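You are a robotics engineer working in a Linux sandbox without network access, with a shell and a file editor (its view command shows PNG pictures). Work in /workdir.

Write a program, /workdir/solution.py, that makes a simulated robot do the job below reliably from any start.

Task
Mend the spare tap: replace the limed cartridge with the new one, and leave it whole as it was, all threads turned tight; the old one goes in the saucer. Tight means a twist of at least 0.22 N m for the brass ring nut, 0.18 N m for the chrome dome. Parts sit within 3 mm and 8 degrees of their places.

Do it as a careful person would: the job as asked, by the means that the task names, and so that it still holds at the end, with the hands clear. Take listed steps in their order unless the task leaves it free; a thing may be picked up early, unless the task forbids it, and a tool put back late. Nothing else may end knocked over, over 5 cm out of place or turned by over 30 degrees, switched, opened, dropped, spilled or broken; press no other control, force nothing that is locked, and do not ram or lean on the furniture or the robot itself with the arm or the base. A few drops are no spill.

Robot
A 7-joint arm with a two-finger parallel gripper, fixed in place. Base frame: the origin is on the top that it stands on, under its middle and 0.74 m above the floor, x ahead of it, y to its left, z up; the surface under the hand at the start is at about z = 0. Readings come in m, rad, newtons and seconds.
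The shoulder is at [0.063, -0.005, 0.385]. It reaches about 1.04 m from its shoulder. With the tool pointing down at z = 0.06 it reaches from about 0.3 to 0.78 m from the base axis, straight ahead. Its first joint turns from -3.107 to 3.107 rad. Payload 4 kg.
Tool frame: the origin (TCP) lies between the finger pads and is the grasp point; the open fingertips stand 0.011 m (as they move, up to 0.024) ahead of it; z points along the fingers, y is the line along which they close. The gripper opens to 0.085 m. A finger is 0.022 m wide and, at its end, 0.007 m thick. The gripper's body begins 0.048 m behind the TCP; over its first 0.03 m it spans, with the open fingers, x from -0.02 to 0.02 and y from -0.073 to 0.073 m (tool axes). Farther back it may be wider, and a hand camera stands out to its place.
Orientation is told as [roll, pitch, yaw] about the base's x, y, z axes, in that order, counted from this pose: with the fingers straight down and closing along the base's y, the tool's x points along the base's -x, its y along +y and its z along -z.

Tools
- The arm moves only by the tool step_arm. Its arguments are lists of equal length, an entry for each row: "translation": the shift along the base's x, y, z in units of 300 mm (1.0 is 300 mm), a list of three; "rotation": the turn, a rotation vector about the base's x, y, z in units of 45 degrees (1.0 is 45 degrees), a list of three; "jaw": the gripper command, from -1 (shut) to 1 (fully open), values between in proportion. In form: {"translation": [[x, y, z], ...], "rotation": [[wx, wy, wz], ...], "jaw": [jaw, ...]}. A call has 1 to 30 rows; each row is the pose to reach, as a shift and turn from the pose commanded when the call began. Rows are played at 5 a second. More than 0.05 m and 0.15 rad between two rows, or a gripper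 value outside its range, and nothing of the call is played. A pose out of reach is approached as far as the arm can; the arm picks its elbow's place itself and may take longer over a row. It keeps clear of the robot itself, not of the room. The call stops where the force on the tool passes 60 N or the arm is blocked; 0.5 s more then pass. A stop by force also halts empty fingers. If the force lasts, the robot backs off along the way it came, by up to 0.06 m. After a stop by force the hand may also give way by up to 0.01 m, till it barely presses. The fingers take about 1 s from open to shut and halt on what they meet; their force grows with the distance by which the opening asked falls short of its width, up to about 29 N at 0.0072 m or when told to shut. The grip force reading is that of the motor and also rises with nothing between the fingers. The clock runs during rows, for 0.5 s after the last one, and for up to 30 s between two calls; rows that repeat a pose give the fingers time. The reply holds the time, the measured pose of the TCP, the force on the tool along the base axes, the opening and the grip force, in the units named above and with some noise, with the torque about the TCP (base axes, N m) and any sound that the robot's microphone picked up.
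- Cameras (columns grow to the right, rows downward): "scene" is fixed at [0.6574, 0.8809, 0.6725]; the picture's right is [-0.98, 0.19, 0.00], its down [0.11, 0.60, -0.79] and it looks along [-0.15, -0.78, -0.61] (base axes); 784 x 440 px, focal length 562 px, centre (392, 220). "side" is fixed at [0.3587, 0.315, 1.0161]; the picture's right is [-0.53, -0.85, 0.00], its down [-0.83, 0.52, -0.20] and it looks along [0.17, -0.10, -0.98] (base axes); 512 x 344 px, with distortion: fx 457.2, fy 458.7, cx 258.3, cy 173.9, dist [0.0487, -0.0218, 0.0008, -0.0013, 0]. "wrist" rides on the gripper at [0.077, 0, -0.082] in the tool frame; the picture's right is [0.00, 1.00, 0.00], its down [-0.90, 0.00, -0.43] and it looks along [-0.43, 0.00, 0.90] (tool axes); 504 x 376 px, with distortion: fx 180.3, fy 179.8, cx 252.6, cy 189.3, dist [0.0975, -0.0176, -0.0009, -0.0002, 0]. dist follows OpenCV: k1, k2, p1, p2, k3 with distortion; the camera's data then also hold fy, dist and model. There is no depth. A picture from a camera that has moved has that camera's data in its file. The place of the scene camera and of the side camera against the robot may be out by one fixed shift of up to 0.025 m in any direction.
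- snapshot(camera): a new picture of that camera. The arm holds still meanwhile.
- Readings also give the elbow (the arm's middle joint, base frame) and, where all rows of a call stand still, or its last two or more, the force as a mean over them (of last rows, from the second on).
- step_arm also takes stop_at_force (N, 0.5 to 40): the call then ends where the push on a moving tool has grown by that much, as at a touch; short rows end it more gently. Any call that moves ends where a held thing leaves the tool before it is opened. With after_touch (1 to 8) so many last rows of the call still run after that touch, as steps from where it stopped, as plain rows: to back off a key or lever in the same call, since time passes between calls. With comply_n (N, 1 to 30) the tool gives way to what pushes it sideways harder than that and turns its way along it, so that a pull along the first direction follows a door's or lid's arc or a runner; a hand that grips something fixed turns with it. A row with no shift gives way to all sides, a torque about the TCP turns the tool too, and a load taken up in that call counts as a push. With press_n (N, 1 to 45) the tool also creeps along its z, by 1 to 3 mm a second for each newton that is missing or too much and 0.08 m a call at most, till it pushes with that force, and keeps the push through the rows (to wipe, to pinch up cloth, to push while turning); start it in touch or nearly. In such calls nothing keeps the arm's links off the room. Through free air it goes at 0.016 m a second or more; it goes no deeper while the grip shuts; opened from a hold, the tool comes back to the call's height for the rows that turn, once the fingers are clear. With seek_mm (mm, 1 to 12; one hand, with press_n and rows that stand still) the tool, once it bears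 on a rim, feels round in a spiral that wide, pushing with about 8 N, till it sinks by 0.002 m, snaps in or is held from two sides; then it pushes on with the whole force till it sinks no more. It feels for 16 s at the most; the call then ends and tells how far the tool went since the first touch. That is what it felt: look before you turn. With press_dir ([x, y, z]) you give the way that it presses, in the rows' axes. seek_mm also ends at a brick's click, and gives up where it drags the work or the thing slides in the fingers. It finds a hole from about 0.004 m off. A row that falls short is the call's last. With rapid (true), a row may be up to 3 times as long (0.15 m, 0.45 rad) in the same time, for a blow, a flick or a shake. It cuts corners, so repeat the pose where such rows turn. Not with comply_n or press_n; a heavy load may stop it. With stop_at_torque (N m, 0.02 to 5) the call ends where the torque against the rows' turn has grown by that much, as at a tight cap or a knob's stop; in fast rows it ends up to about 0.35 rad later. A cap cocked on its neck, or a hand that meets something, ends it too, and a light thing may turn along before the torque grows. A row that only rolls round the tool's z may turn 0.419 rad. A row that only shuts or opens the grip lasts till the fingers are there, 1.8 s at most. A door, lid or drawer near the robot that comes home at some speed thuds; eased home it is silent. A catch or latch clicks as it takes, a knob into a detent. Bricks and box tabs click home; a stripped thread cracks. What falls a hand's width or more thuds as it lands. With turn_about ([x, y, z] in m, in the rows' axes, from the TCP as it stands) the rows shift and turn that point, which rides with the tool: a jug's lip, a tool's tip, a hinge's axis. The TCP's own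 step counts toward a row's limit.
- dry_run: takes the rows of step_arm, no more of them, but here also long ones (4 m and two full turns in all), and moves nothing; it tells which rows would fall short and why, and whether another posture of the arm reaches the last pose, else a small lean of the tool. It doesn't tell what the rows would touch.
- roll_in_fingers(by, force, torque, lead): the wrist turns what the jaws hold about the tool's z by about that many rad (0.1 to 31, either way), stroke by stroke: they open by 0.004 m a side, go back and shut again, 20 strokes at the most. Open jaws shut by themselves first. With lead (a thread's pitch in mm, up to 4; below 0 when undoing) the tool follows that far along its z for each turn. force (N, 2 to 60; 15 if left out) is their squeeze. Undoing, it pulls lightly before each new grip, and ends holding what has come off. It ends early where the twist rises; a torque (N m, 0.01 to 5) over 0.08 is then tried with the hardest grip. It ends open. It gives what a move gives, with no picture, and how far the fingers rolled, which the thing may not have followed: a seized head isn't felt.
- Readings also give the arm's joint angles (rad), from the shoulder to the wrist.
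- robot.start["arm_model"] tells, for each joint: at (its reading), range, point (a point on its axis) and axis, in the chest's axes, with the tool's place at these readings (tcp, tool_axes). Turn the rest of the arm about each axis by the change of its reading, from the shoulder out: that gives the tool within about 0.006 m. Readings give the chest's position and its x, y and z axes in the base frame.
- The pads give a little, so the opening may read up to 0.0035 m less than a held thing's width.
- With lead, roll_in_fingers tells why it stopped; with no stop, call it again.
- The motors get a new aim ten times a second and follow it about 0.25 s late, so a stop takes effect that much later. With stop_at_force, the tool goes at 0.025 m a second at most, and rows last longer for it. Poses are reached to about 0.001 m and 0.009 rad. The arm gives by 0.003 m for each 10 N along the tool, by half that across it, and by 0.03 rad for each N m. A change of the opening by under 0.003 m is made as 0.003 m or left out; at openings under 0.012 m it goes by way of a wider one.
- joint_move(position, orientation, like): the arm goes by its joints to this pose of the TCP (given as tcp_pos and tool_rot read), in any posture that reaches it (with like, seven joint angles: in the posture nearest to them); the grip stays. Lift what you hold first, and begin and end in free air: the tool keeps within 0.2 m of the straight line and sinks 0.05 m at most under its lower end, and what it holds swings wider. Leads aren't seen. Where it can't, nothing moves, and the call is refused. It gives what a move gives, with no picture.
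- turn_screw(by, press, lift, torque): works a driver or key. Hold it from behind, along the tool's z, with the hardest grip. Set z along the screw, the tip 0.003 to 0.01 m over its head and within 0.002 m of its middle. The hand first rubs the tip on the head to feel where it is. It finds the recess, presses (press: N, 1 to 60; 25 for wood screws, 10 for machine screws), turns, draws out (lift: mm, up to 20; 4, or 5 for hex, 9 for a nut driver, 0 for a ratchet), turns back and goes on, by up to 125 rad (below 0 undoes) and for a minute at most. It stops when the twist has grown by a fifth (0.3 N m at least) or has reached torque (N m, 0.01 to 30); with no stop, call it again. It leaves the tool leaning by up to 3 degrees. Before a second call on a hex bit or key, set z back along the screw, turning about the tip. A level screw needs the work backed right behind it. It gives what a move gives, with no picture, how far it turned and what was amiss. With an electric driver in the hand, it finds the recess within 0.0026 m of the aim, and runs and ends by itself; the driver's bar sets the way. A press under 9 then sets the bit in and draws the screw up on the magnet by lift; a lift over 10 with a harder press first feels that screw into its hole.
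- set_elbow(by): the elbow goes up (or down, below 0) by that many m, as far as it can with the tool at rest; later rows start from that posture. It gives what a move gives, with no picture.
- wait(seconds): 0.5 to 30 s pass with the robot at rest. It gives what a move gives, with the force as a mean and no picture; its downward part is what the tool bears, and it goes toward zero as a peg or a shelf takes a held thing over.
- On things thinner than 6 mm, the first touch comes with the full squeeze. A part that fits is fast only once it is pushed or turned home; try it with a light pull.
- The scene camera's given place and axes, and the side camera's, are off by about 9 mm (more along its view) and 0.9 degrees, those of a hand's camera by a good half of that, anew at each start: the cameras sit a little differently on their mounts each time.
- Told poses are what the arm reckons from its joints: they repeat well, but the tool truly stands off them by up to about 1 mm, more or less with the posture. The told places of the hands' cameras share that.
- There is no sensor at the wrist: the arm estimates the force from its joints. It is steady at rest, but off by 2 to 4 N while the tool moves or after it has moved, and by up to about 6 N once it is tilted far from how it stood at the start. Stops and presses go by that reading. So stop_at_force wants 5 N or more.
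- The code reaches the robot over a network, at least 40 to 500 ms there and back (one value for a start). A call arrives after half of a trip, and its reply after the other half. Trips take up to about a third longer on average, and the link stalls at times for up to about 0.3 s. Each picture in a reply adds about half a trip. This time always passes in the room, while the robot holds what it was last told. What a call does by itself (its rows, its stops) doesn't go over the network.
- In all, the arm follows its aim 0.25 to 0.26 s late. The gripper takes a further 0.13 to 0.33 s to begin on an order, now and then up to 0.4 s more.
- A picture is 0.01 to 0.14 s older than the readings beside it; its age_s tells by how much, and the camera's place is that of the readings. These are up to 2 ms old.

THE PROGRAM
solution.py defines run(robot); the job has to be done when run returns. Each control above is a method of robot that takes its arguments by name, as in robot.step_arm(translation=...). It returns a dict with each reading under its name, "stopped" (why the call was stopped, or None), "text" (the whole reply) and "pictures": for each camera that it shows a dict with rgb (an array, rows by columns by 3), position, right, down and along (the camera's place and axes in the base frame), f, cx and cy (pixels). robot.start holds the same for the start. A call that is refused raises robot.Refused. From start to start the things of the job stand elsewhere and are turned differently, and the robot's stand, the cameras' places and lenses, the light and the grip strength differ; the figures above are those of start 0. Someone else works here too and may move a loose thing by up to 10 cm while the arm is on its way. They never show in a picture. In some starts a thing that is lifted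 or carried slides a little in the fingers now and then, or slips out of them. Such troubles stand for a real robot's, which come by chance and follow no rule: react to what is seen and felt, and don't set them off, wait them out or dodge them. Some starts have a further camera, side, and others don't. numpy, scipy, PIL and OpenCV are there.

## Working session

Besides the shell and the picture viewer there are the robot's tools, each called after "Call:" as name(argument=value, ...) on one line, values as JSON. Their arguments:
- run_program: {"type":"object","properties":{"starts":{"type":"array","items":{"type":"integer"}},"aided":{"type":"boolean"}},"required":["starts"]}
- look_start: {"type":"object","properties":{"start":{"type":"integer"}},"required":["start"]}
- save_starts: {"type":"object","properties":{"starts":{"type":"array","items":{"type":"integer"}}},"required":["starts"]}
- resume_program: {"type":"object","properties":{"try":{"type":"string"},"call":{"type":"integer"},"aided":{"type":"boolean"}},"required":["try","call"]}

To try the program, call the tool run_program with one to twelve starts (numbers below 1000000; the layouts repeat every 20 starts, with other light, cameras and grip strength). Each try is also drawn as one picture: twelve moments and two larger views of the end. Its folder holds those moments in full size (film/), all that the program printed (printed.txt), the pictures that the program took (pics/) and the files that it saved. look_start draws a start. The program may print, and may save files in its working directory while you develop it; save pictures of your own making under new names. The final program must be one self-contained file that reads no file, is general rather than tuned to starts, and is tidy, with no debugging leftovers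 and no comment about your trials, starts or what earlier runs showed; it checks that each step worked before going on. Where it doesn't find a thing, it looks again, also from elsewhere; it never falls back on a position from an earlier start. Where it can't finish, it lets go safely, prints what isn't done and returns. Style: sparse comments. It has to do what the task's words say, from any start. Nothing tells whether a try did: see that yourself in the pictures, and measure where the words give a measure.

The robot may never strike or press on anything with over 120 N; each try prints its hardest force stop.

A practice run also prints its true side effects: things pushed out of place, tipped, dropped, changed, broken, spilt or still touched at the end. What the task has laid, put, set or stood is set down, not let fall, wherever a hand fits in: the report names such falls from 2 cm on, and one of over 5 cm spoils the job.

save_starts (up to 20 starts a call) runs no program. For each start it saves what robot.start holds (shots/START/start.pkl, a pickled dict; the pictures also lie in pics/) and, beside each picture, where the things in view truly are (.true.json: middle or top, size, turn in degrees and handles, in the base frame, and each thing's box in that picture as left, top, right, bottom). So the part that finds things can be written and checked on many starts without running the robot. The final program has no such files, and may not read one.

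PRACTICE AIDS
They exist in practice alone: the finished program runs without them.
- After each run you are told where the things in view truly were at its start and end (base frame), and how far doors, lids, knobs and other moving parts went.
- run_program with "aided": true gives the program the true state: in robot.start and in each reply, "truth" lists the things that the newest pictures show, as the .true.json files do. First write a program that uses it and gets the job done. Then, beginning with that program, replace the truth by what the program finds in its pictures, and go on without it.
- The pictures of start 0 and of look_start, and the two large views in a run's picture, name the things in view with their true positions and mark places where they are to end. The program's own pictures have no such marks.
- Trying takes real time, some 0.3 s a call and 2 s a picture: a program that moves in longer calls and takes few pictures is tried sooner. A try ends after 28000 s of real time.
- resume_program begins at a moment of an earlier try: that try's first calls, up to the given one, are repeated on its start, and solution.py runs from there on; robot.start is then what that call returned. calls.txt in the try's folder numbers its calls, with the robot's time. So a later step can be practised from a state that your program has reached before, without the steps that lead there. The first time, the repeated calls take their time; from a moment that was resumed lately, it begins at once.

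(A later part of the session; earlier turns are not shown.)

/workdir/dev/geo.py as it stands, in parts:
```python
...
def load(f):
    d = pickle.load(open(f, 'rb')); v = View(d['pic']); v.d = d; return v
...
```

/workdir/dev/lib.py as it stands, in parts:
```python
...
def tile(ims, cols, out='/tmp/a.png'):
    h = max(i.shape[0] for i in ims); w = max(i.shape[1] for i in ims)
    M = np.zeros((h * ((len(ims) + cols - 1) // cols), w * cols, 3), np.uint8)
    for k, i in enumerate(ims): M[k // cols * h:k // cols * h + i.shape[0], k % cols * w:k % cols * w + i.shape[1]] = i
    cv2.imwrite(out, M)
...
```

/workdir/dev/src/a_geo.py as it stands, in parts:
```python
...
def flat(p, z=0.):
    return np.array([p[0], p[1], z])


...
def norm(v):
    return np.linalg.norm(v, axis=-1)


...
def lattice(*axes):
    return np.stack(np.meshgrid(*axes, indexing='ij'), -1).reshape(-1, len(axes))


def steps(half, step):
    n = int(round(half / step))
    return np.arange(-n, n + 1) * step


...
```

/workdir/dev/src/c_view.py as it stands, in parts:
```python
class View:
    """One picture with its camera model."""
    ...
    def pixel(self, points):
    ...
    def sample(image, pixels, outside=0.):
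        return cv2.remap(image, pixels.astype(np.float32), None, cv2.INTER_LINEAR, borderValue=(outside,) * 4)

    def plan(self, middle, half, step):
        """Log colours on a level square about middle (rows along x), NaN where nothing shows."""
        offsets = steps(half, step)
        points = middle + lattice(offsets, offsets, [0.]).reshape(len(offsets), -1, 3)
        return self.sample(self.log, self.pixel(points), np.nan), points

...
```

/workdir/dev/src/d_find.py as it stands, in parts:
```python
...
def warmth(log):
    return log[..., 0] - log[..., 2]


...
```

```bash
cd /workdir && cat dev/lib1.py dev/aided1.py
```

```text
import numpy as np, pickle, cv2, time
from scipy.spatial.transform import Rotation as Rot
np.set_printoptions(precision=4, suppress=True, linewidth=200)
R0 = np.diag([-1., 1, -1]); PI = np.pi; FLIP = np.diag([1., -1, -1])
Z = lambda z: np.array([0, 0, z])
U = lambda a: np.array([np.cos(a), np.sin(a), 0])
def wrap(a): return (a + PI) % (2 * PI) - PI
def Rz(a): return Rot.from_rotvec([0, 0, a]).as_matrix()
def az(p): return np.arctan2(p[1], p[0] - .06)
def att(h, lean=0.): return Rz(h) @ Rot.from_rotvec([0, -lean, 0]).as_matrix() @ FLIP
class Arm:
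    def __init__(s, robot):
        s.r = robot; s.n = 0; s.truth = {}; s.k = 0
        s.take(robot.start); s.sync(); s.jaw = 1. if s.o['gripper_force'] < 5 else -1.
    def take(s, o, name=None):
        s.o = o
        for t in o.get('truth', []) or []:
            old = s.truth.get(t['name']); s.truth[t['name']] = t
        if 'tcp_pos' in o:
            s.p = np.array(o['tcp_pos']); s.R = Rot.from_euler('xyz', o['tool_rot']).as_matrix() @ R0
            s.gap = o['finger_gap']; s.F = np.array(o['contact_force']); s.q = np.array(o['joint angles'])
            if name or extra(o): print(name, 't', o.get('time'), s.p, 'rot', o['tool_rot'], 'F', o.get('mean force', s.F), 'T', o.get('torque'), 'gap', s.gap, 'q7', s.q[6], (o.get('stopped') or '')[:60], extra(o))
        return o
    def sync(s): s.cp, s.cR = s.p.copy(), s.R.copy()
    def jm(s, p, h, lean=0.):
        R = att(h, lean); a = az(p)
        s.take(s.r.joint_move(position=list(map(float, p)), orientation=list(Rot.from_matrix(R @ R0).as_euler('xyz')), like=[a, .4, 0, 1.4, 0, 1.3, wrap(h - a)]), 'jm'); s.sync(); print(s.q)
    def go(s, p=None, h=None, lean=0., jaw=None, step=.045, rstep=.14, hold=1, name=None, turn=None, **kw):
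        p = s.cp if p is None else np.array(p, float)
        h0 = np.arctan2(s.cR[0, 1], -s.cR[1, 1])
        if jaw is not None: s.jaw = jaw
        if turn is None:
            turn = 0
            if h is not None:
                psi0 = s.q[6] + wrap(h0 - az(s.cp) - s.q[6])
                turn = wrap(h - az(p)) - psi0 + wrap(az(p) - az(s.cp))
        t0 = Rot.from_matrix(Rz(h0).T @ s.cR @ FLIP).as_rotvec(); t1 = np.array([0, -lean, 0])
        p0 = s.cp.copy(); d = p - p0
        if np.linalg.norm(d) < 1e-6 and np.linalg.norm(t0) + abs(lean) < 1e-6: rstep *= 2.8
        n = max(1, int(np.ceil(max(np.linalg.norm(d) / step, np.hypot(turn, np.linalg.norm(t1 - t0)) / rstep))))
        fr = [(i + 1) / n for i in range(n)] + [1.] * hold
        m = min(30, int(2.8 / (abs(turn) / n + 1e-9)))
        while fr:
            k = len(fr) if len(fr) <= m else min(m, len(fr) - hold - 1)
            part, fr = fr[:k], fr[k:]
            P = [p0 + d * f for f in part]; R = [Rz(h0 + turn * f) @ Rot.from_rotvec(t0 + (t1 - t0) * f).as_matrix() @ FLIP for f in part]
            o = s.r.step_arm(translation=[list((x - s.cp) / .3) for x in P], rotation=[list(Rot.from_matrix(x @ s.cR.T).as_rotvec() / (PI / 4)) for x in R], jaw=[s.jaw] * len(part), **kw)
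            s.take(o, name)
            if 'out of reach' in o['text'] or 'passed its limit' in o['text']: raise RuntimeError(o['text'])
            if o['stopped'] or 'press_n' in kw or 'comply_n' in kw:
                if o['stopped'] and 'stop_at_force' not in kw: print('STOP', o['stopped'])
                s.sync(); return o
            s.cp, s.cR = P[-1], R[-1]
        return o
    def snap(s, name, cam='wrist'):
        o = s.r.snapshot(camera=cam); s.take(o)
        pic = o['pictures'][cam]; s.seen = {t['name']: t for t in o.get('truth', [])}
        pickle.dump(dict(pic=pic, p=s.p, R=s.R, q=s.q, truth=dict(s.truth), seen=s.seen, gap=s.gap), open('%02d_%s.pkl' % (s.k, name), 'wb')); s.k += 1
        return pic
def extra(o):
    skip = ('time', 'tcp_pos', 'tool_rot', 'contact_force', 'torque:', 'finger_gap', 'gripper_force', 'joint', 'elbow', 'chest', 'stopped', 'mean force')
    return ' // '.join(l for l in o['text'].split('\n') if not l.startswith(skip) and l != o.get('stopped'))
def tr(a, *names):
    for k, t in a.truth.items():
        if any(n in k for n in names): print('    T', k, t.get('centre'), t['yaw'], t.get('tilt'), t.get('foot_top_z'), '' if k in a.seen else 'UNSEEN')
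def roll(a, **kw):
    o = a.r.roll_in_fingers(**kw); a.take(o, 'roll'); a.sync(); a.jaw = -1. if o['gripper_force'] > 5 else a.gap / .0425 - 1; return o
def xy(t): return np.array([*t.get('centre', t.get('top'))[:2], 0.])
NAME = dict(lever='chrome lever', dome='chrome dome', nut='brass ring nut', old='limed cartridge', new='new cartridge', tap='spare tap body')
def run(robot):
    a = Arm(robot); T = a.truth
    last = {}
    def snap(name, cam='wrist'):
        a.snap(name, cam)
        for k, t in a.seen.items():
            s = (tuple(t.get('centre', t.get('top'))), t['yaw'], t.get('tilt'))
            o = last.get(k)
            if o and (np.linalg.norm(np.subtract(s[0], o[0])) > .0019 or abs(wrap(np.radians(s[1] - o[1]))) > .04 or s[2] != o[2]):
                print('   T', name, k, s, 'tcp', a.p, 'gap', a.gap, 't', a.o.get('time'))
            last[k] = s
    def tap():
        t = T[NAME['tap']]; y = np.radians(t['yaw'])
        k = [k for k in ('dome', 'old', 'new') if NAME[k] in a.seen and np.linalg.norm(xy(T[NAME[k]]) - xy(t) - .047 * U(y)) < .002 and .13 < T[NAME[k]]['centre'][2] < .14]
        return np.mean([xy(t) + .0468 * U(y)] + [xy(T[NAME[k_]]) for k_ in k], 0), y
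    def pos(k):
        t = T[NAME[k]]; y = np.radians(t['yaw'])
        return xy(t) + dict(lever=.0365, new=-.0012, old=-.0012).get(k, 0) * U(y), y
    p = a.p.copy(); p[2] = .45
    a.go(p)
    c, y = tap() if 0 else (xy(T['chrome dome']), 0); h = az(c)
    a.go(c + Z(.45) - .06 * U(h))
    a.jm(c + Z(.45) - .06 * U(h), h, .44); snap('v1')
    c, y = tap()
    a.go(c + Z(.30) - .03 * U(h), h); snap('k0')
    c, y = tap()
    a.go(c + Z(.215)); snap('k1')
    a.go(h=h + 2.1); snap('k2')
    a.go(c + Z(.28) - .06 * U(h + 2.1)); snap('k3')
    a.go(c + Z(.28) - .06 * U(h - 2.1), h - 2.1); snap('k4')
    a.go(c + Z(.215)); snap('k5')
    c, y = tap()
    u = xy(T['scrap']) - xy(T[NAME['new']]); u /= np.linalg.norm(u); f = np.array([-u[1], u[0], 0])
    cand = [c + f * d + u * e for d in (.15, .18, .21) for e in np.arange(-.3, .3, .02)]
    cand = [q for q in cand if .36 < np.hypot(q[0] - .06, q[1]) < .66]
    spots = []
    for q in sorted(cand, key=lambda q: np.linalg.norm(q - c)):
        if all(np.linalg.norm(q - s) > .125 for s in spots) and np.linalg.norm(q - c + .08 * U(y)) > .17 and np.linalg.norm(q - c) > .16: spots.append(q)
    park = dict(zip(['nut', 'dome', 'lever'], spots)); print(park)
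    G = dict(lever=.024, dome=.027, nut=.0235, new=.074, old=.074); SEAT = dict(lever=.157, dome=.118, nut=.124, new=.106, old=.106)
    OPEN = dict(lever=.6, dome=.9, nut=.8, new=-.3, old=-.3)
    def hl():
        h = y + PI
        return h if abs(wrap(h - az(c))) < 2 else y
    def look_tap(name, h):
        nonlocal c, y
        a.go(c + Z(.225 if 'new' not in name else .24) - .04 * U(h), h); snap(name); c, y = tap()
    def lay(k, h):
        a.go(a.cp + Z(.05)); snap(k + '_lift')
        a.go(np.array([*a.cp[:2], .22]))
        P = park[k]
        a.go(P + Z(.22), h); a.go(P + Z(G[k] + .012)); snap(k + '_held')
        a.go(P + Z(G[k] - .005), stop_at_force=5, name='down')
        a.go(jaw=OPEN[k], hold=3); a.go(P + Z(.07), jaw=OPEN[k]); snap(k + '_laid')
        a.go(P + Z(.22))
    def fetch(k, h):
        P, py = pos(k)
        a.go(np.array([*a.cp[:2], .22]), jaw=OPEN[k]); a.go(P + Z(.22) - .04 * U(h), h); snap(k + '_far')
        P, py = pos(k)
        a.go(P + Z(G[k] + .055) - .03 * U(h), h); snap(k + '_near'); P, py = pos(k)
        if k == 'new':
            h = min([py + i * PI / 2 for i in range(4)], key=lambda t: abs(wrap(t - np.arctan2(f[1], f[0]))))
        if k == 'lever': h = py + PI if abs(wrap(py + PI - h)) < PI / 2 else py
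        a.go(P + Z(G[k] + .045), h); snap(k + '_over'); P, py = pos(k)
        a.go(P + Z(G[k])); a.go(jaw=-1, hold=5, name='grip'); snap(k + '_grip')
        a.go(P + Z(G[k] + .04)); snap(k + '_up')
        a.go(P + Z(.24))
        return wrap(h - py)
    def fit(k, h):
        look_tap('tap_' + k, h)
        P, py = pos(k); off = P - a.p * [1, 1, 0]
        z = SEAT[k] + G[k]
        a.go(c - off + Z(z + .042)); snap(k + '_aim')
        a.go(c - off + Z(z + dict(lever=.02, dome=.03, nut=.03, new=.034)[k]))
        a.go(c - off + Z(z - .002), stop_at_force=8, name='in'); snap(k + '_in')
    h = hl()
    look_tap('tap0', h)
    a.go(c + Z(.215), jaw=OPEN['lever']); a.go(c + Z(.181)); a.go(jaw=-1, hold=5, name='grip'); snap('lever_grip0')
    a.go(a.cp + Z(.008), step=.002)
    lay('lever', h)
    for k in ('dome', 'nut'):
        look_tap('tap_' + k + '0', h)
        a.go(c + Z(.19), jaw=OPEN[k]); snap(k + '_over0'); a.go(c + Z(SEAT[k] + G[k]))
        for i in range(4):
            o = roll(a, by=-25, force=30, lead=-1.5)
            if o['stopped']: break
        snap(k + '_off')
        lay(k, h)
    look_tap('tap_old0', h)
    S = xy(T['scrap']); r = np.hypot(S[0] - .06, S[1]); lean = .0 if r < .62 else .78
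    def wrist(p, h, lean): return np.linalg.norm(p - .3095 * att(h, lean)[:, 2] - [.06, 0, .385])
    hs = sorted([y + i * PI / 2 for i in range(4)], key=lambda t: abs(wrap(t - az(c))))
    hs = [t for t in hs if wrist(c + Z(.18), t, lean) > .28]; ho = hs[0]
    g = lambda p, h: p - (.024 * np.sin(lean) - .011 * np.cos(lean)) * U(h) * (lean > 0) + Z(.075)
    a.go(g(c, ho) + Z(.106 + .04), ho, lean, jaw=-.3); snap('old_over')
    a.go(g(c, ho) + Z(.106), lean=lean); a.go(jaw=-1, lean=lean, hold=5, name='grip'); snap('old_grip')
    a.go(a.cp + Z(.045), lean=lean, step=.015); snap('old_up')
    S = xy(T['scrap']); hs = az(S)
    a.go(g(S, hs) + Z(.16), hs, lean); snap('old_far')
    S = xy(T['scrap'])
    a.go(g(S, hs) + Z(.02), hs, lean); snap('old_held')
    a.go(g(S, hs) + Z(-.003), lean=lean, stop_at_force=5, name='down')
    a.go(jaw=-.3, lean=lean, hold=3); a.go(a.cp + Z(.05), lean=lean); snap('old_laid')
    a.go(a.cp + Z(.12), lean=lean)
    look_tap('tap_empty', h)
    rel = fetch('new', az(xy(T[NAME['new']])))
    fit('new', y + rel)
    a.go(jaw=-.3, hold=3); a.go(a.cp + Z(.04)); snap('new_done')
    for k, tq in (('nut', .3), ('dome', .25)):
        fetch(k, h); fit(k, h)
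        for i in range(4):
            o = roll(a, by=25, force=30, lead=1.5, torque=tq)
            if o['stopped']: break
        a.go(jaw=1, hold=2); a.go(c + Z(.19)); snap(k + '_done')
    rel = fetch('lever', h); fit('lever', y + rel)
    a.go(c * [1, 1, 0] * 0 + a.cp - Z(.008), stop_at_force=20, name='press')
    a.go(jaw=1, hold=3); a.go(c + Z(.25)); snap('end'); tr(a, '')
```

View /workdir/start0/pics/000_scene.png

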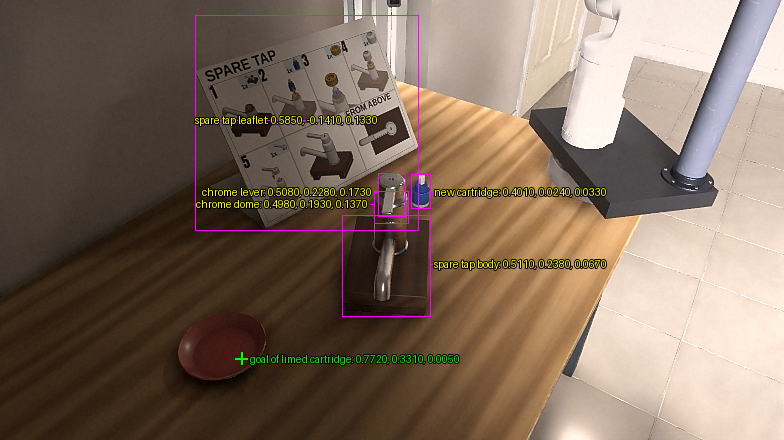

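```bash
cd /workdir && python3 - <<'E'
exec(open('dev/lib.py').read())
ims=[]
for d in sorted(glob.glob('runs/007_*'))+sorted(glob.glob('runs/008_*')):
    f=glob.glob(d+'/*_v1.pkl')
    if not f: print(d); continue
    x=pickle.load(open(f[0],'rb')); v=View(x['pic'])
    t=x['truth']['spare tap body']; c=np.array(t['centre'])
    offs=steps(.45,.003); pts=flat(c)+lattice(offs,offs,[0.]).reshape(len(offs),-1,3)
    im=v.sample(v.rgb,v.pixel(pts))[::-1,::-1,::-1].astype(np.uint8).copy()
    cv2.putText(im,d[-7:],(3,14),0,.5,(0,255,255),1); ims.append(im)
tile(ims,5)
E
cat dev/exp3.py | head -80; cat runs/008_start8/calls.txt | head -30
```

```text
def run(robot):
    a = Arm(robot); a.jaw = -1
    p0 = a.p.copy(); h0 = np.arctan2(a.R[0, 1], -a.R[1, 1])
    key = 'new' if a.gap < .02 else 'lever' if a.gap < .045 else 'nut' if a.gap < .05 else 'dome'
    z = dict(new=.18, lever=.181, nut=.1475, dome=.145)[key]
    c = np.array([.4897, .2906, 0])
    for dx, dy, da in [(0, 0, 0), (1, 0, 0), (0, -1, 0), (2, 0, 0), (0, 2, 0), (-2, 0, 0), (0, -2, 0), (0, 0, 4), (0, 0, -4), (0, 0, 8), (0, 0, -8), (0, 0, 14), (3, 0, 0), (0, 3, 0)]:
        if da and key in ('nut', 'dome'): continue
        q = c + Rz(h0) @ [dx / 1000, dy / 1000, 0]
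        a.go(q + Z(z + .036), h0 + np.radians(da), hold=2)
        o = a.go(q + Z(z - .001 + (.003 if key == 'lever' else 0)), stop_at_force=6)
        p = a.p.copy(); F = a.F
        t = [(t['name'][:3], t['centre'], t['yaw'], t['tilt']) for t in robot.snapshot(camera='wrist')['truth'] if key in t['name'] or 'body' in t['name']]
        print(key, dx, dy, da, 'dz %.1f' % ((p[2] - z) * 1000), 'F', F, bool(o['stopped']), 'gap', a.gap, t)
        a.go(p + Z(.002), hold=2); a.go(p + Z(.004), hold=2); print("      lift", a.p[2] - p[2], a.F[2]); a.go(q + Z(z + .036), step=.02)
1 1.0 s step_arm
2 2.6 s step_arm
3 10.7 s joint_move
4 10.8 s snapshot
5 12.5 s step_arm
6 12.6 s snapshot
7 14.0 s step_arm
8 14.1 s snapshot
9 16.5 s step_arm
10 16.6 s snapshot
11 17.8 s step_arm
12 17.9 s snapshot
13 22.7 s step_arm
14 25.7 s step_arm
15 25.8 s snapshot
16 27.1 s step_arm
17 27.1 s snapshot
18 30.4 s step_arm
19 30.5 s snapshot
20 32.0 s step_arm
21 33.0 s step_arm
22 35.8 s step_arm
23 35.9 s snapshot
24 37.8 s step_arm
25 39.0 s step_arm
26 39.1 s snapshot
27 40.1 s step_arm
28 42.5 s step_arm
29 44.3 s step_arm
30 44.4 s snapshot
```

View /tmp/a.png

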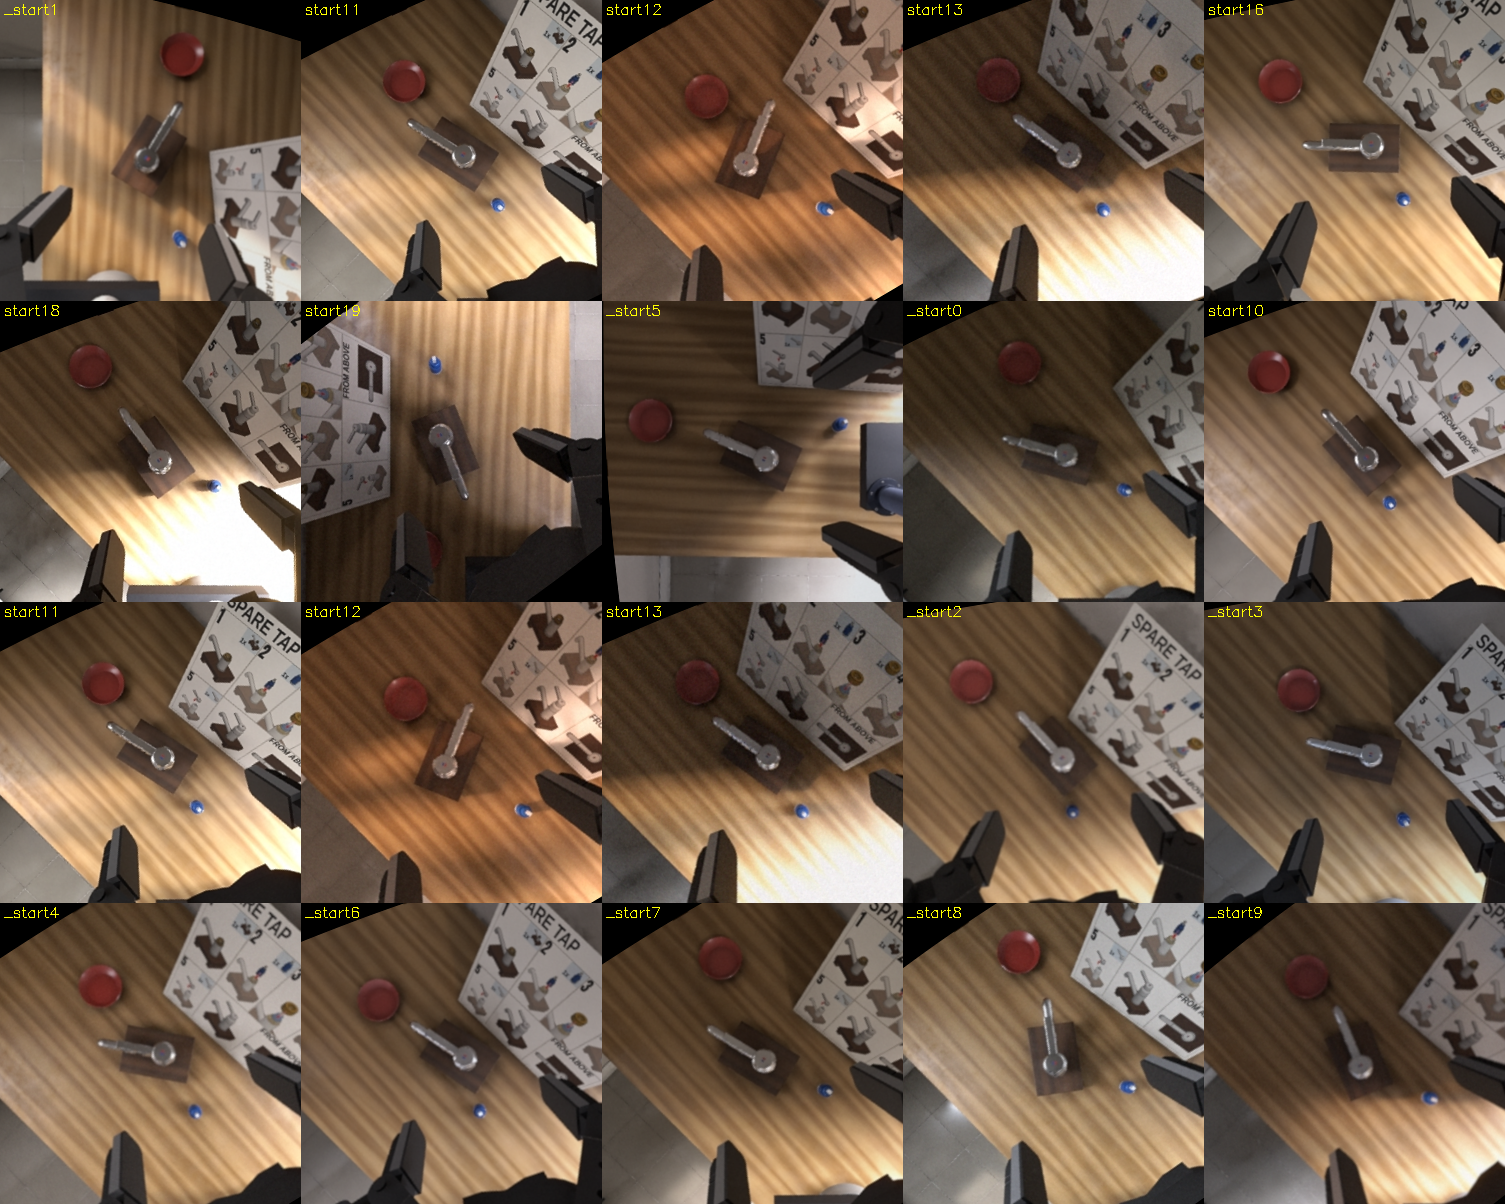

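```bash
cd /workdir && cat dev/exp4.py dev/exp2.py; for r in 010 011 012 013 014 015 016; do echo == $r; head -c 1500 runs/${r}_start8/printed.txt | cut -c1-220; done
```

```text
def run(robot):
    a = Arm(robot); a.go(jaw=-1, hold=6)
    p0 = a.p.copy()
    for k in range(12):
        a.go(p0 + Z(.001 * k), hold=3)
        t = [(t['name'][:3], t['centre'], t['yaw'], t['tilt']) for t in robot.snapshot(camera='wrist')['truth'] if 'dome' in t['name'] or 'body' in t['name']]
        print(k, 'dz %.1f' % ((a.p[2] - p0[2]) * 1000), 'F', a.F, 'gap', a.gap, t)
def run(robot):
    a = Arm(robot); T = a.truth
    c = a.p.copy(); A = az(c)
    def st(n):
        o = a.o; h = np.degrees(np.arctan2(a.R[0, 1], -a.R[1, 1]))
        w = [robot.wait(seconds=.5)['torque'][2] for _ in range(3)]
        s = '%s Tz %.2f %s gap %.4f h %.1f %s %s' % (n, o['torque'][2], w, a.gap, h, (o['stopped'] or '')[:70], extra(o))
        o = robot.snapshot(camera='wrist')
        print(s, [(t['name'][:3], t['yaw']) for t in o['truth'] if 'dome' in t['name'] or 'body' in t['name']])
    a.jaw = .8
    a.go(c, A + 1.5, hold=2); st('open')
    for k in range(4): a.go(turn=-.04, hold=3); st('free')
    a.go(jaw=-1, hold=6); st('shut')
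    for k in range(12):
        a.go(turn=-.04, hold=3); st('turn')
    a.go(jaw=.8, hold=6); st('open')
    print(robot.wait(seconds=2)['text'])
== 010
None t 450.7 [0.4897 0.2908 0.1471] rot [0.002, -0.009, 3.084] F [0.43, -1.24, -0.75] T [0.37, 0.16, 0.2] gap 0.0707 q7 -0.634 the twist at the wrist rose to the torque asked for fingers rolled: 3.368 // strokes: 4
open p [0.4897 0.2912 0.1466] F [-0.2 -0.6 -1.5] Tz 0.19 gap 0.0749 h 119.9 q7 1.07   [('spa', 0.067, -171.0), ('bra', 0.134, -4.0)]
free p [0.4897 0.2908 0.147 ] F [-0.8 -1.2 -2.3] Tz -0.02 gap 0.0749 h 108.6 q7 0.91   [('spa', 0.067, -171.0), ('bra', 0.134, -4.0)]
shut p [0.4897 0.2907 0.1468] F [-1.1 -0.4 -1.6] Tz -0.11 gap 0.0476 h 108.6 q7 0.91   [('spa', 0.067, -171.0), ('bra', 0.134, -4.0)]
turn p [0.4897 0.2907 0.1467] F [ 2.   1.8 -0.5] Tz 0.27 gap 0.0476 h 106.7 q7 0.89   [('spa', 0.067, -171.0), ('bra', 0.134, -6.0)]
turn p [0.4898 0.2908 0.1466] F [0.  0.2 0.4] Tz 0.63 gap 0.0476 h 104.4 q7 0.85   [('spa', 0.067, -171.0), ('bra', 0.134, -8.0)]
turn p [0.4897 0.2908 0.1465] F [-2.8 -0.2 -1.5] Tz 0.56 gap 0.0476 h 102.2 q7 0.82   [('spa', 0.067, -171.0), ('bra', 0.133, -9.0)]
turn p [0.4896 0.2908 0.1468] F [-3.  -1.7 -1.2] Tz 0.70 gap 0.0476 h 100.1 q7 0.79   [('spa', 0.067, -171.0), ('bra', 0.133, -11.0)]
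turn p [0.4897 0.2908 0.1471] F [-1.2 -1.  -1.6] Tz 0.84 gap 0.0476 h 98.0 q7 0.76   [('spa', 0.067, -171.0), ('bra', 0.133, -13.0)]
turn p [0.4896 0.2908 0.1472] F [-1.8 -0.8 -1.5] Tz 0.99 gap 0.0476 h 95.7 q7 0.73   [('spa', 0.067, -172.0), ('bra', 0.133, -14.0)]
turn p [0.4896 0.2911 0.1474] F [ 0.7  1.9 -2.2] Tz 0.79 gap 0.0481 h 93.6 q7 0.70   [('
== 011
None t 532.3 [0.4896 0.2907 0.1459] rot [-0.009, -0.004, 1.307] F [0.5, 0.03, -1.33] T [0.04, -0.23, 0.24] gap 0.0668 q7 -2.019 the twist at the wrist rose to the torque asked for fingers rolled: 11.903 // strokes: 6
open Tz 0.23 [0.23, 0.22, 0.23] gap 0.0767 h 120.3   [('spa', -171.0), ('chr', 14.0)]
free Tz 0.15 [0.15, 0.15, 0.15] gap 0.0767 h 118.0   [('spa', -171.0), ('chr', 14.0)]
free Tz 0.04 [0.03, 0.04, 0.03] gap 0.0767 h 115.6   [('spa', -171.0), ('chr', 14.0)]
free Tz -0.01 [0.0, 0.0, 0.0] gap 0.0767 h 113.4   [('spa', -171.0), ('chr', 14.0)]
free Tz 0.14 [0.13, 0.13, 0.14] gap 0.0767 h 111.2   [('spa', -171.0), ('chr', 14.0)]
shut Tz 0.13 [0.13, 0.13, 0.13] gap 0.0536 h 111.2   [('spa', -171.0), ('chr', 14.0)]
turn Tz 0.38 [0.38, 0.33, 0.32] gap 0.0536 h 109.4   [('spa', -171.0), ('chr', 13.0)]
turn Tz 0.50 [0.53, 0.51, 0.49] gap 0.0536 h 106.9   [('spa', -171.0), ('chr', 10.0)]
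turn Tz 0.46 [0.44, 0.4, 0.39] gap 0.0536 h 104.7   [('spa', -171.0), ('chr', 8.0)]
turn Tz 0.30 [0.32, 0.31, 0.24] gap 0.0536 h 102.3   [('spa', -171.0), ('chr', 8.0)]
turn Tz 0.39 [0.33, 0.39, 0.39] gap 0.0533 h 100.3   [('spa', -171.0), ('chr', 8.0)]
turn Tz 1.17 [1.16, 1.13, 1.1] gap 0.0533 h 98.7   [('spa', -171.0), ('chr', 8.0)]
turn Tz 1.33 [1.28, 1.21, 1.28] gap 0.0533 h 96.9   [('spa', -171.0), ('chr', 8.0)]
turn Tz 1.07 [1.04, 1.01, 1.01] gap 0.0536 h 94.5   [('spa', -171.0), ('chr', 8.0)]
turn Tz 0.98 [0.96, 0.96, 0.97] gap 0.0536 h 92.0   [('spa', -171.0), ('chr', 8.0)]
turn Tz 
== 012
new 0 0 0 dz -0.1 F [-0.5  0.8 -0.6] False gap 0.0088 [('spa', [0.536, 0.298, 0.067], -171.0, 0), ('new', [0.489, 0.291, 0.139], -171.0, 1)]
new 1 0 0 dz -0.1 F [-1.9  0.7 -0.3] False gap 0.0088 [('spa', [0.536, 0.298, 0.067], -171.0, 0), ('new', [0.489, 0.291, 0.139], -171.0, 0)]
new -1 0 0 dz -0.2 F [0.4 1.2 0.2] False gap 0.0088 [('spa', [0.536, 0.298, 0.067], -171.0, 0), ('new', [0.489, 0.29, 0.139], -171.0, 0)]
new 0 1 0 dz -0.3 F [1.1 1.3 0.1] False gap 0.0088 [('spa', [0.536, 0.298, 0.067], -171.0, 0), ('new', [0.488, 0.291, 0.139], -171.0, 0)]
new 0 -1 0 dz -0.1 F [-0.8  0.1 -1. ] False gap 0.0088 [('spa', [0.536, 0.298, 0.067], -171.0, 0), ('new', [0.489, 0.29, 0.139], -171.0, 0)]
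new 2 0 0 dz 0.0 F [-0.3 -3.6  1.9] False gap 0.0088 [('spa', [0.536, 0.298, 0.067], -171.0, 0), ('new', [0.489, 0.291, 0.139], -171.0, 1)]
new 0 2 0 dz -0.2 F [0.6 0.1 1.1] True gap 0.0088 [('spa', [0.536, 0.298, 0.067], -171.0, 0), ('new', [0.488, 0.291, 0.139], -171.0, 0)]
new -2 0 0 dz -0.3 F [ 1.7  0.8 -1.3] False gap 0.0088 [('spa', [0.536, 0.298, 0.067], -171.0, 0), ('new', [0.489, 0.29, 0.139], -171.0, 0)]
new 0 -2 0 dz 26.3 F [-0.7 -1.5 -0.7] True gap 0.0088 [('spa', [0.536, 0.298, 0.067], -171.0, 0), ('new', [0.491, 0.291, 0.166], -171.0, 0)]
new 0 0 4 dz -0.1 F [-0.6 -1.2  0.9] False gap 0.0088 [('spa', [0.536, 0.298, 0.067], -171.0, 0), ('new', [0.489, 0.291, 0.139], -167.0, 0)]
new 0 0 -4 dz -0.4 F [-1.4 -1.   1.9] False gap 0.0088 [('spa', [0.536, 0.298, 0.067], -171.0, 0), ('
== 013
new 0 0 0 dz 16.0 F [-0.4 -0.6  0. ] True gap 0.0 [('spa', [0.536, 0.298, 0.067], -171.0, 0), ('new', [0.489, 0.29, 0.139], -171.0, 0)]
new 1 0 0 dz 16.0 F [-1.7  0.7 -0.5] True gap 0.0 [('spa', [0.536, 0.298, 0.067], -171.0, 0), ('new', [0.489, 0.291, 0.139], -171.0, 0)]
new -1 0 0 dz 15.9 F [ 0.4 -1.   0.2] True gap 0.0 [('spa', [0.536, 0.298, 0.067], -171.0, 0), ('new', [0.489, 0.291, 0.139], -171.0, 0)]
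new 0 1 0 dz 16.0 F [-0.8 -0.3  0.6] True gap 0.0 [('spa', [0.536, 0.298, 0.067], -171.0, 0), ('new', [0.489, 0.291, 0.139], -171.0, 0)]
new 0 -1 0 dz 16.0 F [-0.3 -0.8 -0.7] True gap 0.0 [('spa', [0.536, 0.298, 0.067], -171.0, 0), ('new', [0.489, 0.29, 0.139], -171.0, 1)]
new 2 0 0 dz 15.7 F [-1.2 -0.6 -0.1] True gap 0.0 [('spa', [0.536, 0.298, 0.067], -171.0, 0), ('new', [0.489, 0.291, 0.139], -171.0, 0)]
new 0 2 0 dz 15.7 F [-1.2 -0.1 -0.3] True gap 0.0 [('spa', [0.536, 0.298, 0.067], -171.0, 0), ('new', [0.489, 0.291, 0.139], -171.0, 0)]
new -2 0 0 dz 15.9 F [-0.8 -1.8 -0.6] True gap 0.0 [('spa', [0.536, 0.298, 0.067], -171.0, 0), ('new', [0.489, 0.291, 0.139], -171.0, 0)]
new 0 -2 0 dz 15.8 F [-0.6 -1.3 -0.8] True gap 0.0 [('spa', [0.536, 0.298, 0.067], -171.0, 0), ('new', [0.489, 0.29, 0.139], -171.0, 0)]
new 0 0 4 dz 15.9 F [-0.1 -0.5  0.3] True gap 0.0 [('spa', [0.536, 0.298, 0.067], -171.0, 0), ('new', [0.489, 0.291, 0.139], -171.0, 0)]
new 0 0 -4 dz 16.0 F [-0.6 -1.9 -0.1] True gap 0.0 [('spa', [0.536, 0.298, 0.067], -171.0, 0), ('new', [0.489, 0.29, 0.139], -171
== 014
dome 0 0 0 dz 3.5 F [-0.2  0.2  1.4] True gap 0.0528 [('spa', [0.536, 0.298, 0.067], -171.0, 0), ('chr', [0.49, 0.291, 0.14], 9.0, 0)]
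dome 1 0 0 dz 25.4 F [-2.5 -2.3  0.4] True gap 0.0528 [('spa', [0.527, 0.294, 0.067], -173.0, 0), ('chr', [0.491, 0.29, 0.162], 9.0, 0)]
dome -1 0 0 dz 25.1 F [-1.1 -1.1  0.4] True gap 0.0528 [('spa', [0.527, 0.294, 0.067], -173.0, 0), ('chr', [0.489, 0.29, 0.162], 9.0, 0)]
dome 0 1 0 dz 25.4 F [ 0.2  0.3 -0.1] True gap 0.0528 [('spa', [0.527, 0.294, 0.067], -173.0, 0), ('chr', [0.49, 0.292, 0.162], 9.0, 0)]
dome 0 -1 0 dz 25.4 F [-0.9 -1.3 -1.8] True gap 0.0528 [('spa', [0.527, 0.294, 0.067], -173.0, 0), ('chr', [0.49, 0.29, 0.162], 9.0, 0)]
dome 2 0 0 dz 25.3 F [-1.6 -0.1  0.1] True gap 0.0528 [('spa', [0.527, 0.294, 0.067], -173.0, 0), ('chr', [0.492, 0.291, 0.162], 9.0, 1)]
dome 0 2 0 dz 25.3 F [-2.4  0.1  1.8] True gap 0.0528 [('spa', [0.527, 0.294, 0.067], -173.0, 0), ('chr', [0.49, 0.293, 0.162], 9.0, 0)]
dome -2 0 0 dz 25.4 F [-1.6 -2.6  0. ] True gap 0.0528 [('spa', [0.527, 0.294, 0.067], -173.0, 0), ('chr', [0.489, 0.291, 0.162], 9.0, 1)]
dome 0 -2 0 dz 25.3 F [-0.1 -0.3  0.1] True gap 0.0528 [('spa', [0.527, 0.294, 0.067], -173.0, 0), ('chr', [0.491, 0.289, 0.162], 9.0, 0)]
dome 3 0 0 dz 35.4 F [-1.3 -1.2 -0.5] True gap 0.0528 [('spa', [0.527, 0.294, 0.067], -173.0, 0), ('chr', [0.494, 0.291, 0.172], 9.0, 1)]
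dome 0 3 0 dz 25.5 F [-1.9 -0.2  0.4] True gap 0.0528 [('spa', [0.527, 0.294, 0.067], -173.0, 0), ('chr', [0.49, 0.294, 0.162
== 015
lever 0 0 0 dz 2.2 F [-0.8  0.6 -1.1] False gap 0.0421 [('spa', [0.536, 0.298, 0.067], -171.0, 0), ('chr', [0.526, 0.296, 0.175], -171.0, 0)]
lever 1 0 0 dz 2.2 F [-0.3 -0.3 -2.4] False gap 0.0421 [('spa', [0.536, 0.298, 0.067], -171.0, 0), ('chr', [0.526, 0.296, 0.175], -171.0, 0)]
lever -1 0 0 dz 2.4 F [ 1.3 -0.9 -3.4] False gap 0.0421 [('spa', [0.536, 0.298, 0.067], -171.0, 0), ('chr', [0.525, 0.296, 0.176], -171.0, 0)]
lever 0 1 0 dz 2.3 F [ 1.7 -1.8 -1.8] False gap 0.0421 [('spa', [0.536, 0.298, 0.067], -171.0, 0), ('chr', [0.525, 0.296, 0.176], -171.0, 0)]
lever 0 -1 0 dz 2.2 F [-1.1  0.4 -2.9] False gap 0.0421 [('spa', [0.536, 0.298, 0.067], -171.0, 0), ('chr', [0.526, 0.296, 0.176], -171.0, 0)]
lever 2 0 0 dz 11.9 F [-2.6 -1.1 -2.8] True gap 0.0421 [('spa', [0.536, 0.298, 0.067], -171.0, 0), ('chr', [0.526, 0.296, 0.185], -171.0, 0)]
lever 0 2 0 dz 13.0 F [-0.7 -1.7  0.4] True gap 0.0421 [('spa', [0.536, 0.298, 0.067], -171.0, 0), ('chr', [0.527, 0.298, 0.186], -171.0, 0)]
lever -2 0 0 dz 2.3 F [ 1.6 -0.2 -1.8] False gap 0.0421 [('spa', [0.536, 0.298, 0.067], -171.0, 0), ('chr', [0.525, 0.296, 0.176], -171.0, 0)]
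lever 0 -2 0 dz 1.9 F [-2.4  1.7 -2.7] False gap 0.0421 [('spa', [0.536, 0.298, 0.067], -171.0, 0), ('chr', [0.526, 0.296, 0.175], -171.0, 0)]
lever 0 0 4 dz 12.3 F [-0.3 -1.4  0.2] True gap 0.0421 [('spa', [0.536, 0.298, 0.067], -171.0, 0), ('chr', [0.526, 0.299, 0.186], -168.0, 0)]
lever 0 0 -4 dz 13.3 F [ 0.3 -0.3 -2.4] True gap 0.0421 [('spa', [0.536, 0.2
== 016
0 dz 0.0 F [ 3.5  0.6 -1.3] gap 0.0528 [('spa', [0.536, 0.298, 0.067], -171.0, 0), ('chr', [0.49, 0.291, 0.14], 9.0, 0)]
1 dz 0.0 F [ 3.5  0.7 -1.3] gap 0.0528 [('spa', [0.536, 0.298, 0.067], -171.0, 0), ('chr', [0.49, 0.291, 0.14], 9.0, 0)]
2 dz 1.7 F [ 1.  -0.2 -0.7] gap 0.0528 [('spa', [0.536, 0.298, 0.067], -171.0, 0), ('chr', [0.49, 0.291, 0.142], 9.0, 0)]
3 dz 3.6 F [-0.3 -0.3 -0.6] gap 0.0528 [('spa', [0.536, 0.298, 0.067], -171.0, 0), ('chr', [0.489, 0.291, 0.144], 9.0, 0)]
4 dz 4.2 F [-0.1  0.1 -0.9] gap 0.0528 [('spa', [0.536, 0.298, 0.067], -171.0, 0), ('chr', [0.489, 0.291, 0.144], 9.0, 0)]
5 dz 5.1 F [ 0.  -0.3 -1. ] gap 0.0528 [('spa', [0.536, 0.298, 0.067], -171.0, 0), ('chr', [0.489, 0.291, 0.145], 9.0, 0)]
6 dz 6.8 F [-0.4 -0.3 -1.7] gap 0.0528 [('spa', [0.536, 0.298, 0.067], -171.0, 0), ('chr', [0.489, 0.291, 0.147], 9.0, 0)]
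7 dz 7.6 F [ 0.   0.2 -1.7] gap 0.0528 [('spa', [0.536, 0.298, 0.067], -171.0, 0), ('chr', [0.489, 0.291, 0.148], 9.0, 0)]
8 dz 8.5 F [ 0.  -0.4 -1.9] gap 0.0528 [('spa', [0.536, 0.298, 0.067], -171.0, 0), ('chr', [0.489, 0.291, 0.149], 9.0, 0)]
9 dz 9.4 F [ 0.7 -0.7 -1.3] gap 0.0528 [('spa', [0.536, 0.298, 0.067], -171.0, 0), ('chr', [0.489, 0.291, 0.149], 9.0, 0)]
10 dz 10.2 F [ 0.2 -0.9 -1.6] gap 0.0528 [('spa', [0.536, 0.298, 0.067], -171.0, 0), ('chr', [0.489, 0.291, 0.15], 9.0, 0)]
11 dz 11.3 F [ 0.1 -0.6 -1. ] gap 0.0528 [('spa', [0.536, 0.298, 0.067], -171.0, 0), ('chr', [0.489, 0.291, 0.151], 9.0, 0)]
```

```bash
cd /workdir && cat runs/018_start8/printed.txt | cut -c1-200 | head -40; echo; cat runs/019_start8/printed.txt | cut -c1-200 | head; grep -n "roll\|press" runs/008_start8/printed.txt | cut -c1-330; cat dev/exp1.py
```

```text
None t 342.5 [0.4885 0.2926 0.1959] rot [0.0, 0.005, -2.983] F [-4.5 -1.  11.4] T [-0.1, -0.01, 0.25] gap 0.0 q7 -0.709  taken
new 0 0 0 dz 15.8 F [ 0.  -0.3 -0.3] True gap 0.0 [('spa', [0.536, 0.298, 0.067], -171.0, 0), ('new', [0.489, 0.291, 0.139], -171.0, 0)]
      lift 0.004599999999999993 -0.9
new 1 0 0 dz 15.8 F [-1.1 -0.4  0.4] True gap 0.0 [('spa', [0.536, 0.298, 0.067], -171.0, 0), ('new', [0.489, 0.291, 0.139], -171.0, 0)]
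      lift 0.0040999999999999925 -2.3
new 0 -1 0 dz 15.9 F [-0.4 -0.1  1.3] True gap 0.0 [('spa', [0.536, 0.298, 0.067], -171.0, 0), ('new', [0.489, 0.291, 0.139], -171.0, 0)]
      lift 0.0040000000000000036 -0.7
new 2 0 0 dz 15.6 F [ 0.1 -2.6 -1.1] True gap 0.0 [('spa', [0.536, 0.298, 0.067], -171.0, 0), ('new', [0.489, 0.29, 0.139], -171.0, 0)]
      lift 0.004200000000000009 -3.5
new 0 2 0 dz 16.0 F [-1.8 -0.4 -0.6] True gap 0.0 [('spa', [0.536, 0.298, 0.067], -171.0, 0), ('new', [0.489, 0.291, 0.139], -171.0, 0)]
      lift 0.003899999999999987 -1.6
new -2 0 0 dz 16.0 F [-1.5 -0.3  0.9] True gap 0.0 [('spa', [0.536, 0.298, 0.067], -171.0, 0), ('new', [0.489, 0.29, 0.139], -171.0, 0)]
      lift 0.003899999999999987 -2.7
new 0 -2 0 dz 15.9 F [-0.7  0.  -0.3] True gap 0.0 [('spa', [0.536, 0.298, 0.067], -171.0, 0), ('new', [0.489, 0.291, 0.139], -171.0, 0)]
      lift 0.0039000000000000146 -1.4
new 0 0 4 dz 15.9 F [-1.3 -0.3  0.7] True gap 0.0 [('spa', [0.536, 0.298, 0.067], -171.0, 0), ('new', [0.489, 0.29, 0.139], -171.0, 0)]
      lift 0.0039000000000000146 -2.8
new 0 0 -4 dz 15.9 F [-1.6 -1.6  1.1] True gap 0.0 [('spa', [0.536, 0.298, 0.067], -171.0, 0), ('new', [0.489, 0.29, 0.139], -171.0, 0)]
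      lift 0.0040000000000000036 -0.9
new 0 0 8 dz 15.9 F [-1.  -0.6  0.8] True gap 0.0 [('spa', [0.536, 0.298, 0.067], -171.0, 0), ('new', [0.489, 0.29, 0.139], -171.0, 0)]
      lift 0.0039000000000000146 -1.6
new 0 0 -8 dz 16.0 F [-1.2 -0.4  0.6] True gap 0.0 [('spa', [0.536, 0.298, 0.067], -171.0, 0), ('new', [0.489, 0.291, 0.139], -171.0, 0)]
      lift 0.003899999999999987 -2.6
new 0 0 14 dz 15.8 F [-2.  -0.5 -0.7] True gap 0.0 [('spa', [0.536, 0.298, 0.067], -171.0, 0), ('new', [0.489, 0.29, 0.139], -171.0, 0)]
      lift 0.004200000000000009 -1.9
new 3 0 0 dz 15.7 F [-2.1 -1.7 -0.3] True gap 0.0 [('spa', [0.536, 0.298, 0.067], -171.0, 0), ('new', [0.489, 0.29, 0.139], -171.0, 0)]
      lift 0.0040999999999999925 -1.5
new 0 3 0 dz 16.1 F [-1.2 -0.4  0.7] True gap 0.0 [('spa', [0.536, 0.298, 0.067], -171.0, 0), ('new', [0.489, 0.291, 0.139], -171.0, 0)]
      lift 0.003799999999999998 -1.1

dome 0 0 0 dz 3.5 F [-0.3  0.2  1.3] True gap 0.0528 [('spa', [0.536, 0.298, 0.067], -171.0, 0), ('chr', [0.49, 0.291, 0.14], 9.0, 0)]
      lift 0.003700000000000009 -1.7
dome 1 0 0 dz 3.4 F [-0.6  0.  -0.7] True gap 0.0528 [('spa', [0.536, 0.298, 0.067], -171.0, 0), ('chr', [0.49, 0.291, 0.14], 9.0, 0)]
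      lift 0.003500000000000003 -2.5
dome 0 -1 0 dz 3.4 F [-2.   0.2 -1. ] True gap 0.0528 [('spa', [0.536, 0.298, 0.067], -171.0, 0), ('chr', [0.49, 0.291, 0.14], 9.0, 0)]
      lift 0.003799999999999998 -2.8
dome 2 0 0 dz 3.1 F [-3.1  0.4  1.1] True gap 0.0528 [('spa', [0.536, 0.298, 0.067], -171.0, 0), ('chr', [0.49, 0.291, 0.14], 9.0, 0)]
      lift 0.003799999999999998 -1.2
dome 0 2 0 dz 3.3 F [-0.1 -1.9 -1. ] True gap 0.0528 [('spa', [0.536, 0.298, 0.067], -171.0, 0), ('chr', [0.49, 0.291, 0.14], 9.0, 0)]
      lift 0.0040000000000000036 -2.4
10:roll t 124.9 [0.4894 0.2906 0.1526] rot [-0.002, -0.002, 1.033] F [-0.2  0.5 -3.3] T [-0.08, -0.13, 0.12] gap 0.0528 q7 2.841 it has come off its thread and is still held fingers rolled: -13.456 // strokes: 6
16:roll t 220.7 [0.4899 0.2908 0.1505] rot [0.0, -0.005, 1.021] F [-1.68, -0.59, -1.04] T [0.18, -0.35, 0.16] gap 0.0707 q7 2.862  fingers rolled: -13.456 // strokes: 6
17:roll t 258.1 [0.4899 0.2905 0.1569] rot [0.0, -0.002, 1.024] F [-1.2  0.  -0.7] T [0.05, -0.26, 0.11] gap 0.0476 q7 2.883 it has come off its thread and is still held fingers rolled: -6.283 // strokes: 3
41:roll t 411.4 [0.4894 0.2908 0.1482] rot [0.002, 0.005, 0.153] F [-0.97, -0.08, -0.99] T [0.04, -0.24, 0.16] gap 0.0707 q7 -3.012  fingers rolled: 15.708 // strokes: 6
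42:roll t 450.7 [0.4898 0.2907 0.1472] rot [0.002, -0.009, 3.084] F [0.43, -1.24, -0.75] T [0.37, 0.16, 0.2] gap 0.0707 q7 -0.634 the twist at the wrist rose to the torque asked for fingers rolled: 3.368 // strokes: 4
50:roll t 532.3 [0.4896 0.2907 0.1461] rot [-0.008, -0.004, 1.307] F [0.5, 0.03, -1.33] T [0.04, -0.23, 0.24] gap 0.0668 q7 -2.019 the twist at the wrist rose to the torque asked for fingers rolled: 11.903 // strokes: 6
58:press t 556.8 [0.4894 0.2907 0.1809] rot [-0.002, 0.005, -2.982] F [-4.7 -2.4 14.8] T [-0.04, -0.11, 0.01] gap 0.0421 q7 -0.401  heard: snap
def run(robot):
    a = Arm(robot); T = a.truth
    c = a.p.copy(); A = az(c)
    def st(n):
        t = [x for x in a.o.get('truth', []) if 'dome' in x['name']]
        print(n, 't', a.o['time'], 'p', a.p, 'F', a.o.get('mean force', a.F), 'Tz', a.o['torque'][2], 'gap', a.gap, 'q7 %.2f' % a.q[6], (a.o['stopped'] or '')[:70], extra(a.o))
    def tru():
        a.snap('x'); print('     ', [(k[:8], t['centre'], t['yaw']) for k, t in a.seen.items() if 'dome' in k or 'body' in k])
    z = c[2]
    for s in range(4):
        a.go(np.r_[c[:2], z], A - 2.6, jaw=.75, hold=2); st('open')
        a.go(jaw=-1, hold=5); st('shut')
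        for k in range(5):
            z += .0015 / 6.28 * 1.04
            a.go(np.r_[c[:2], z], turn=1.04, hold=2); st('turn')
        tru()
        for k in range(2):
            a.go(np.r_[c[:2], z + .001 * (k + 1)], hold=3); st('pull')
        a.go(np.r_[c[:2], z], hold=1)
        a.go(jaw=.75, hold=3)
```

```bash
cd /workdir && python3 - <<'E'
exec(open('dev/lib.py').read())
ims=[]
for d in sorted(glob.glob('runs/007_*'))+sorted(glob.glob('runs/008_*')):
    f=glob.glob(d+'/*_v1.pkl')
    x=pickle.load(open(f[0],'rb')); v=View(x['pic'])
    t=x['truth']['spare tap body']; c=flat(np.array(t['centre'])+.0468*way(np.radians(t['yaw'])))
    log,pts=v.plan(c,.45,.005)
    w=warmth(log); r=norm(pts-c)
    ref=np.nanpercentile(w[abs(r-.19)<.06],60)
    im=np.clip(np.nan_to_num(w/ref),0,1.5)/1.5*255
    im=cv2.applyColorMap(im.astype(np.uint8),cv2.COLORMAP_JET)[::-1,::-1]
    im=cv2.resize(im,(270,270))
    cv2.putText(im,d[-7:]+' %.2f'%ref,(3,14),0,.5,(255,255,255),1); ims.append(im)
tile(ims,5)
E
```

```text
(no output)
```

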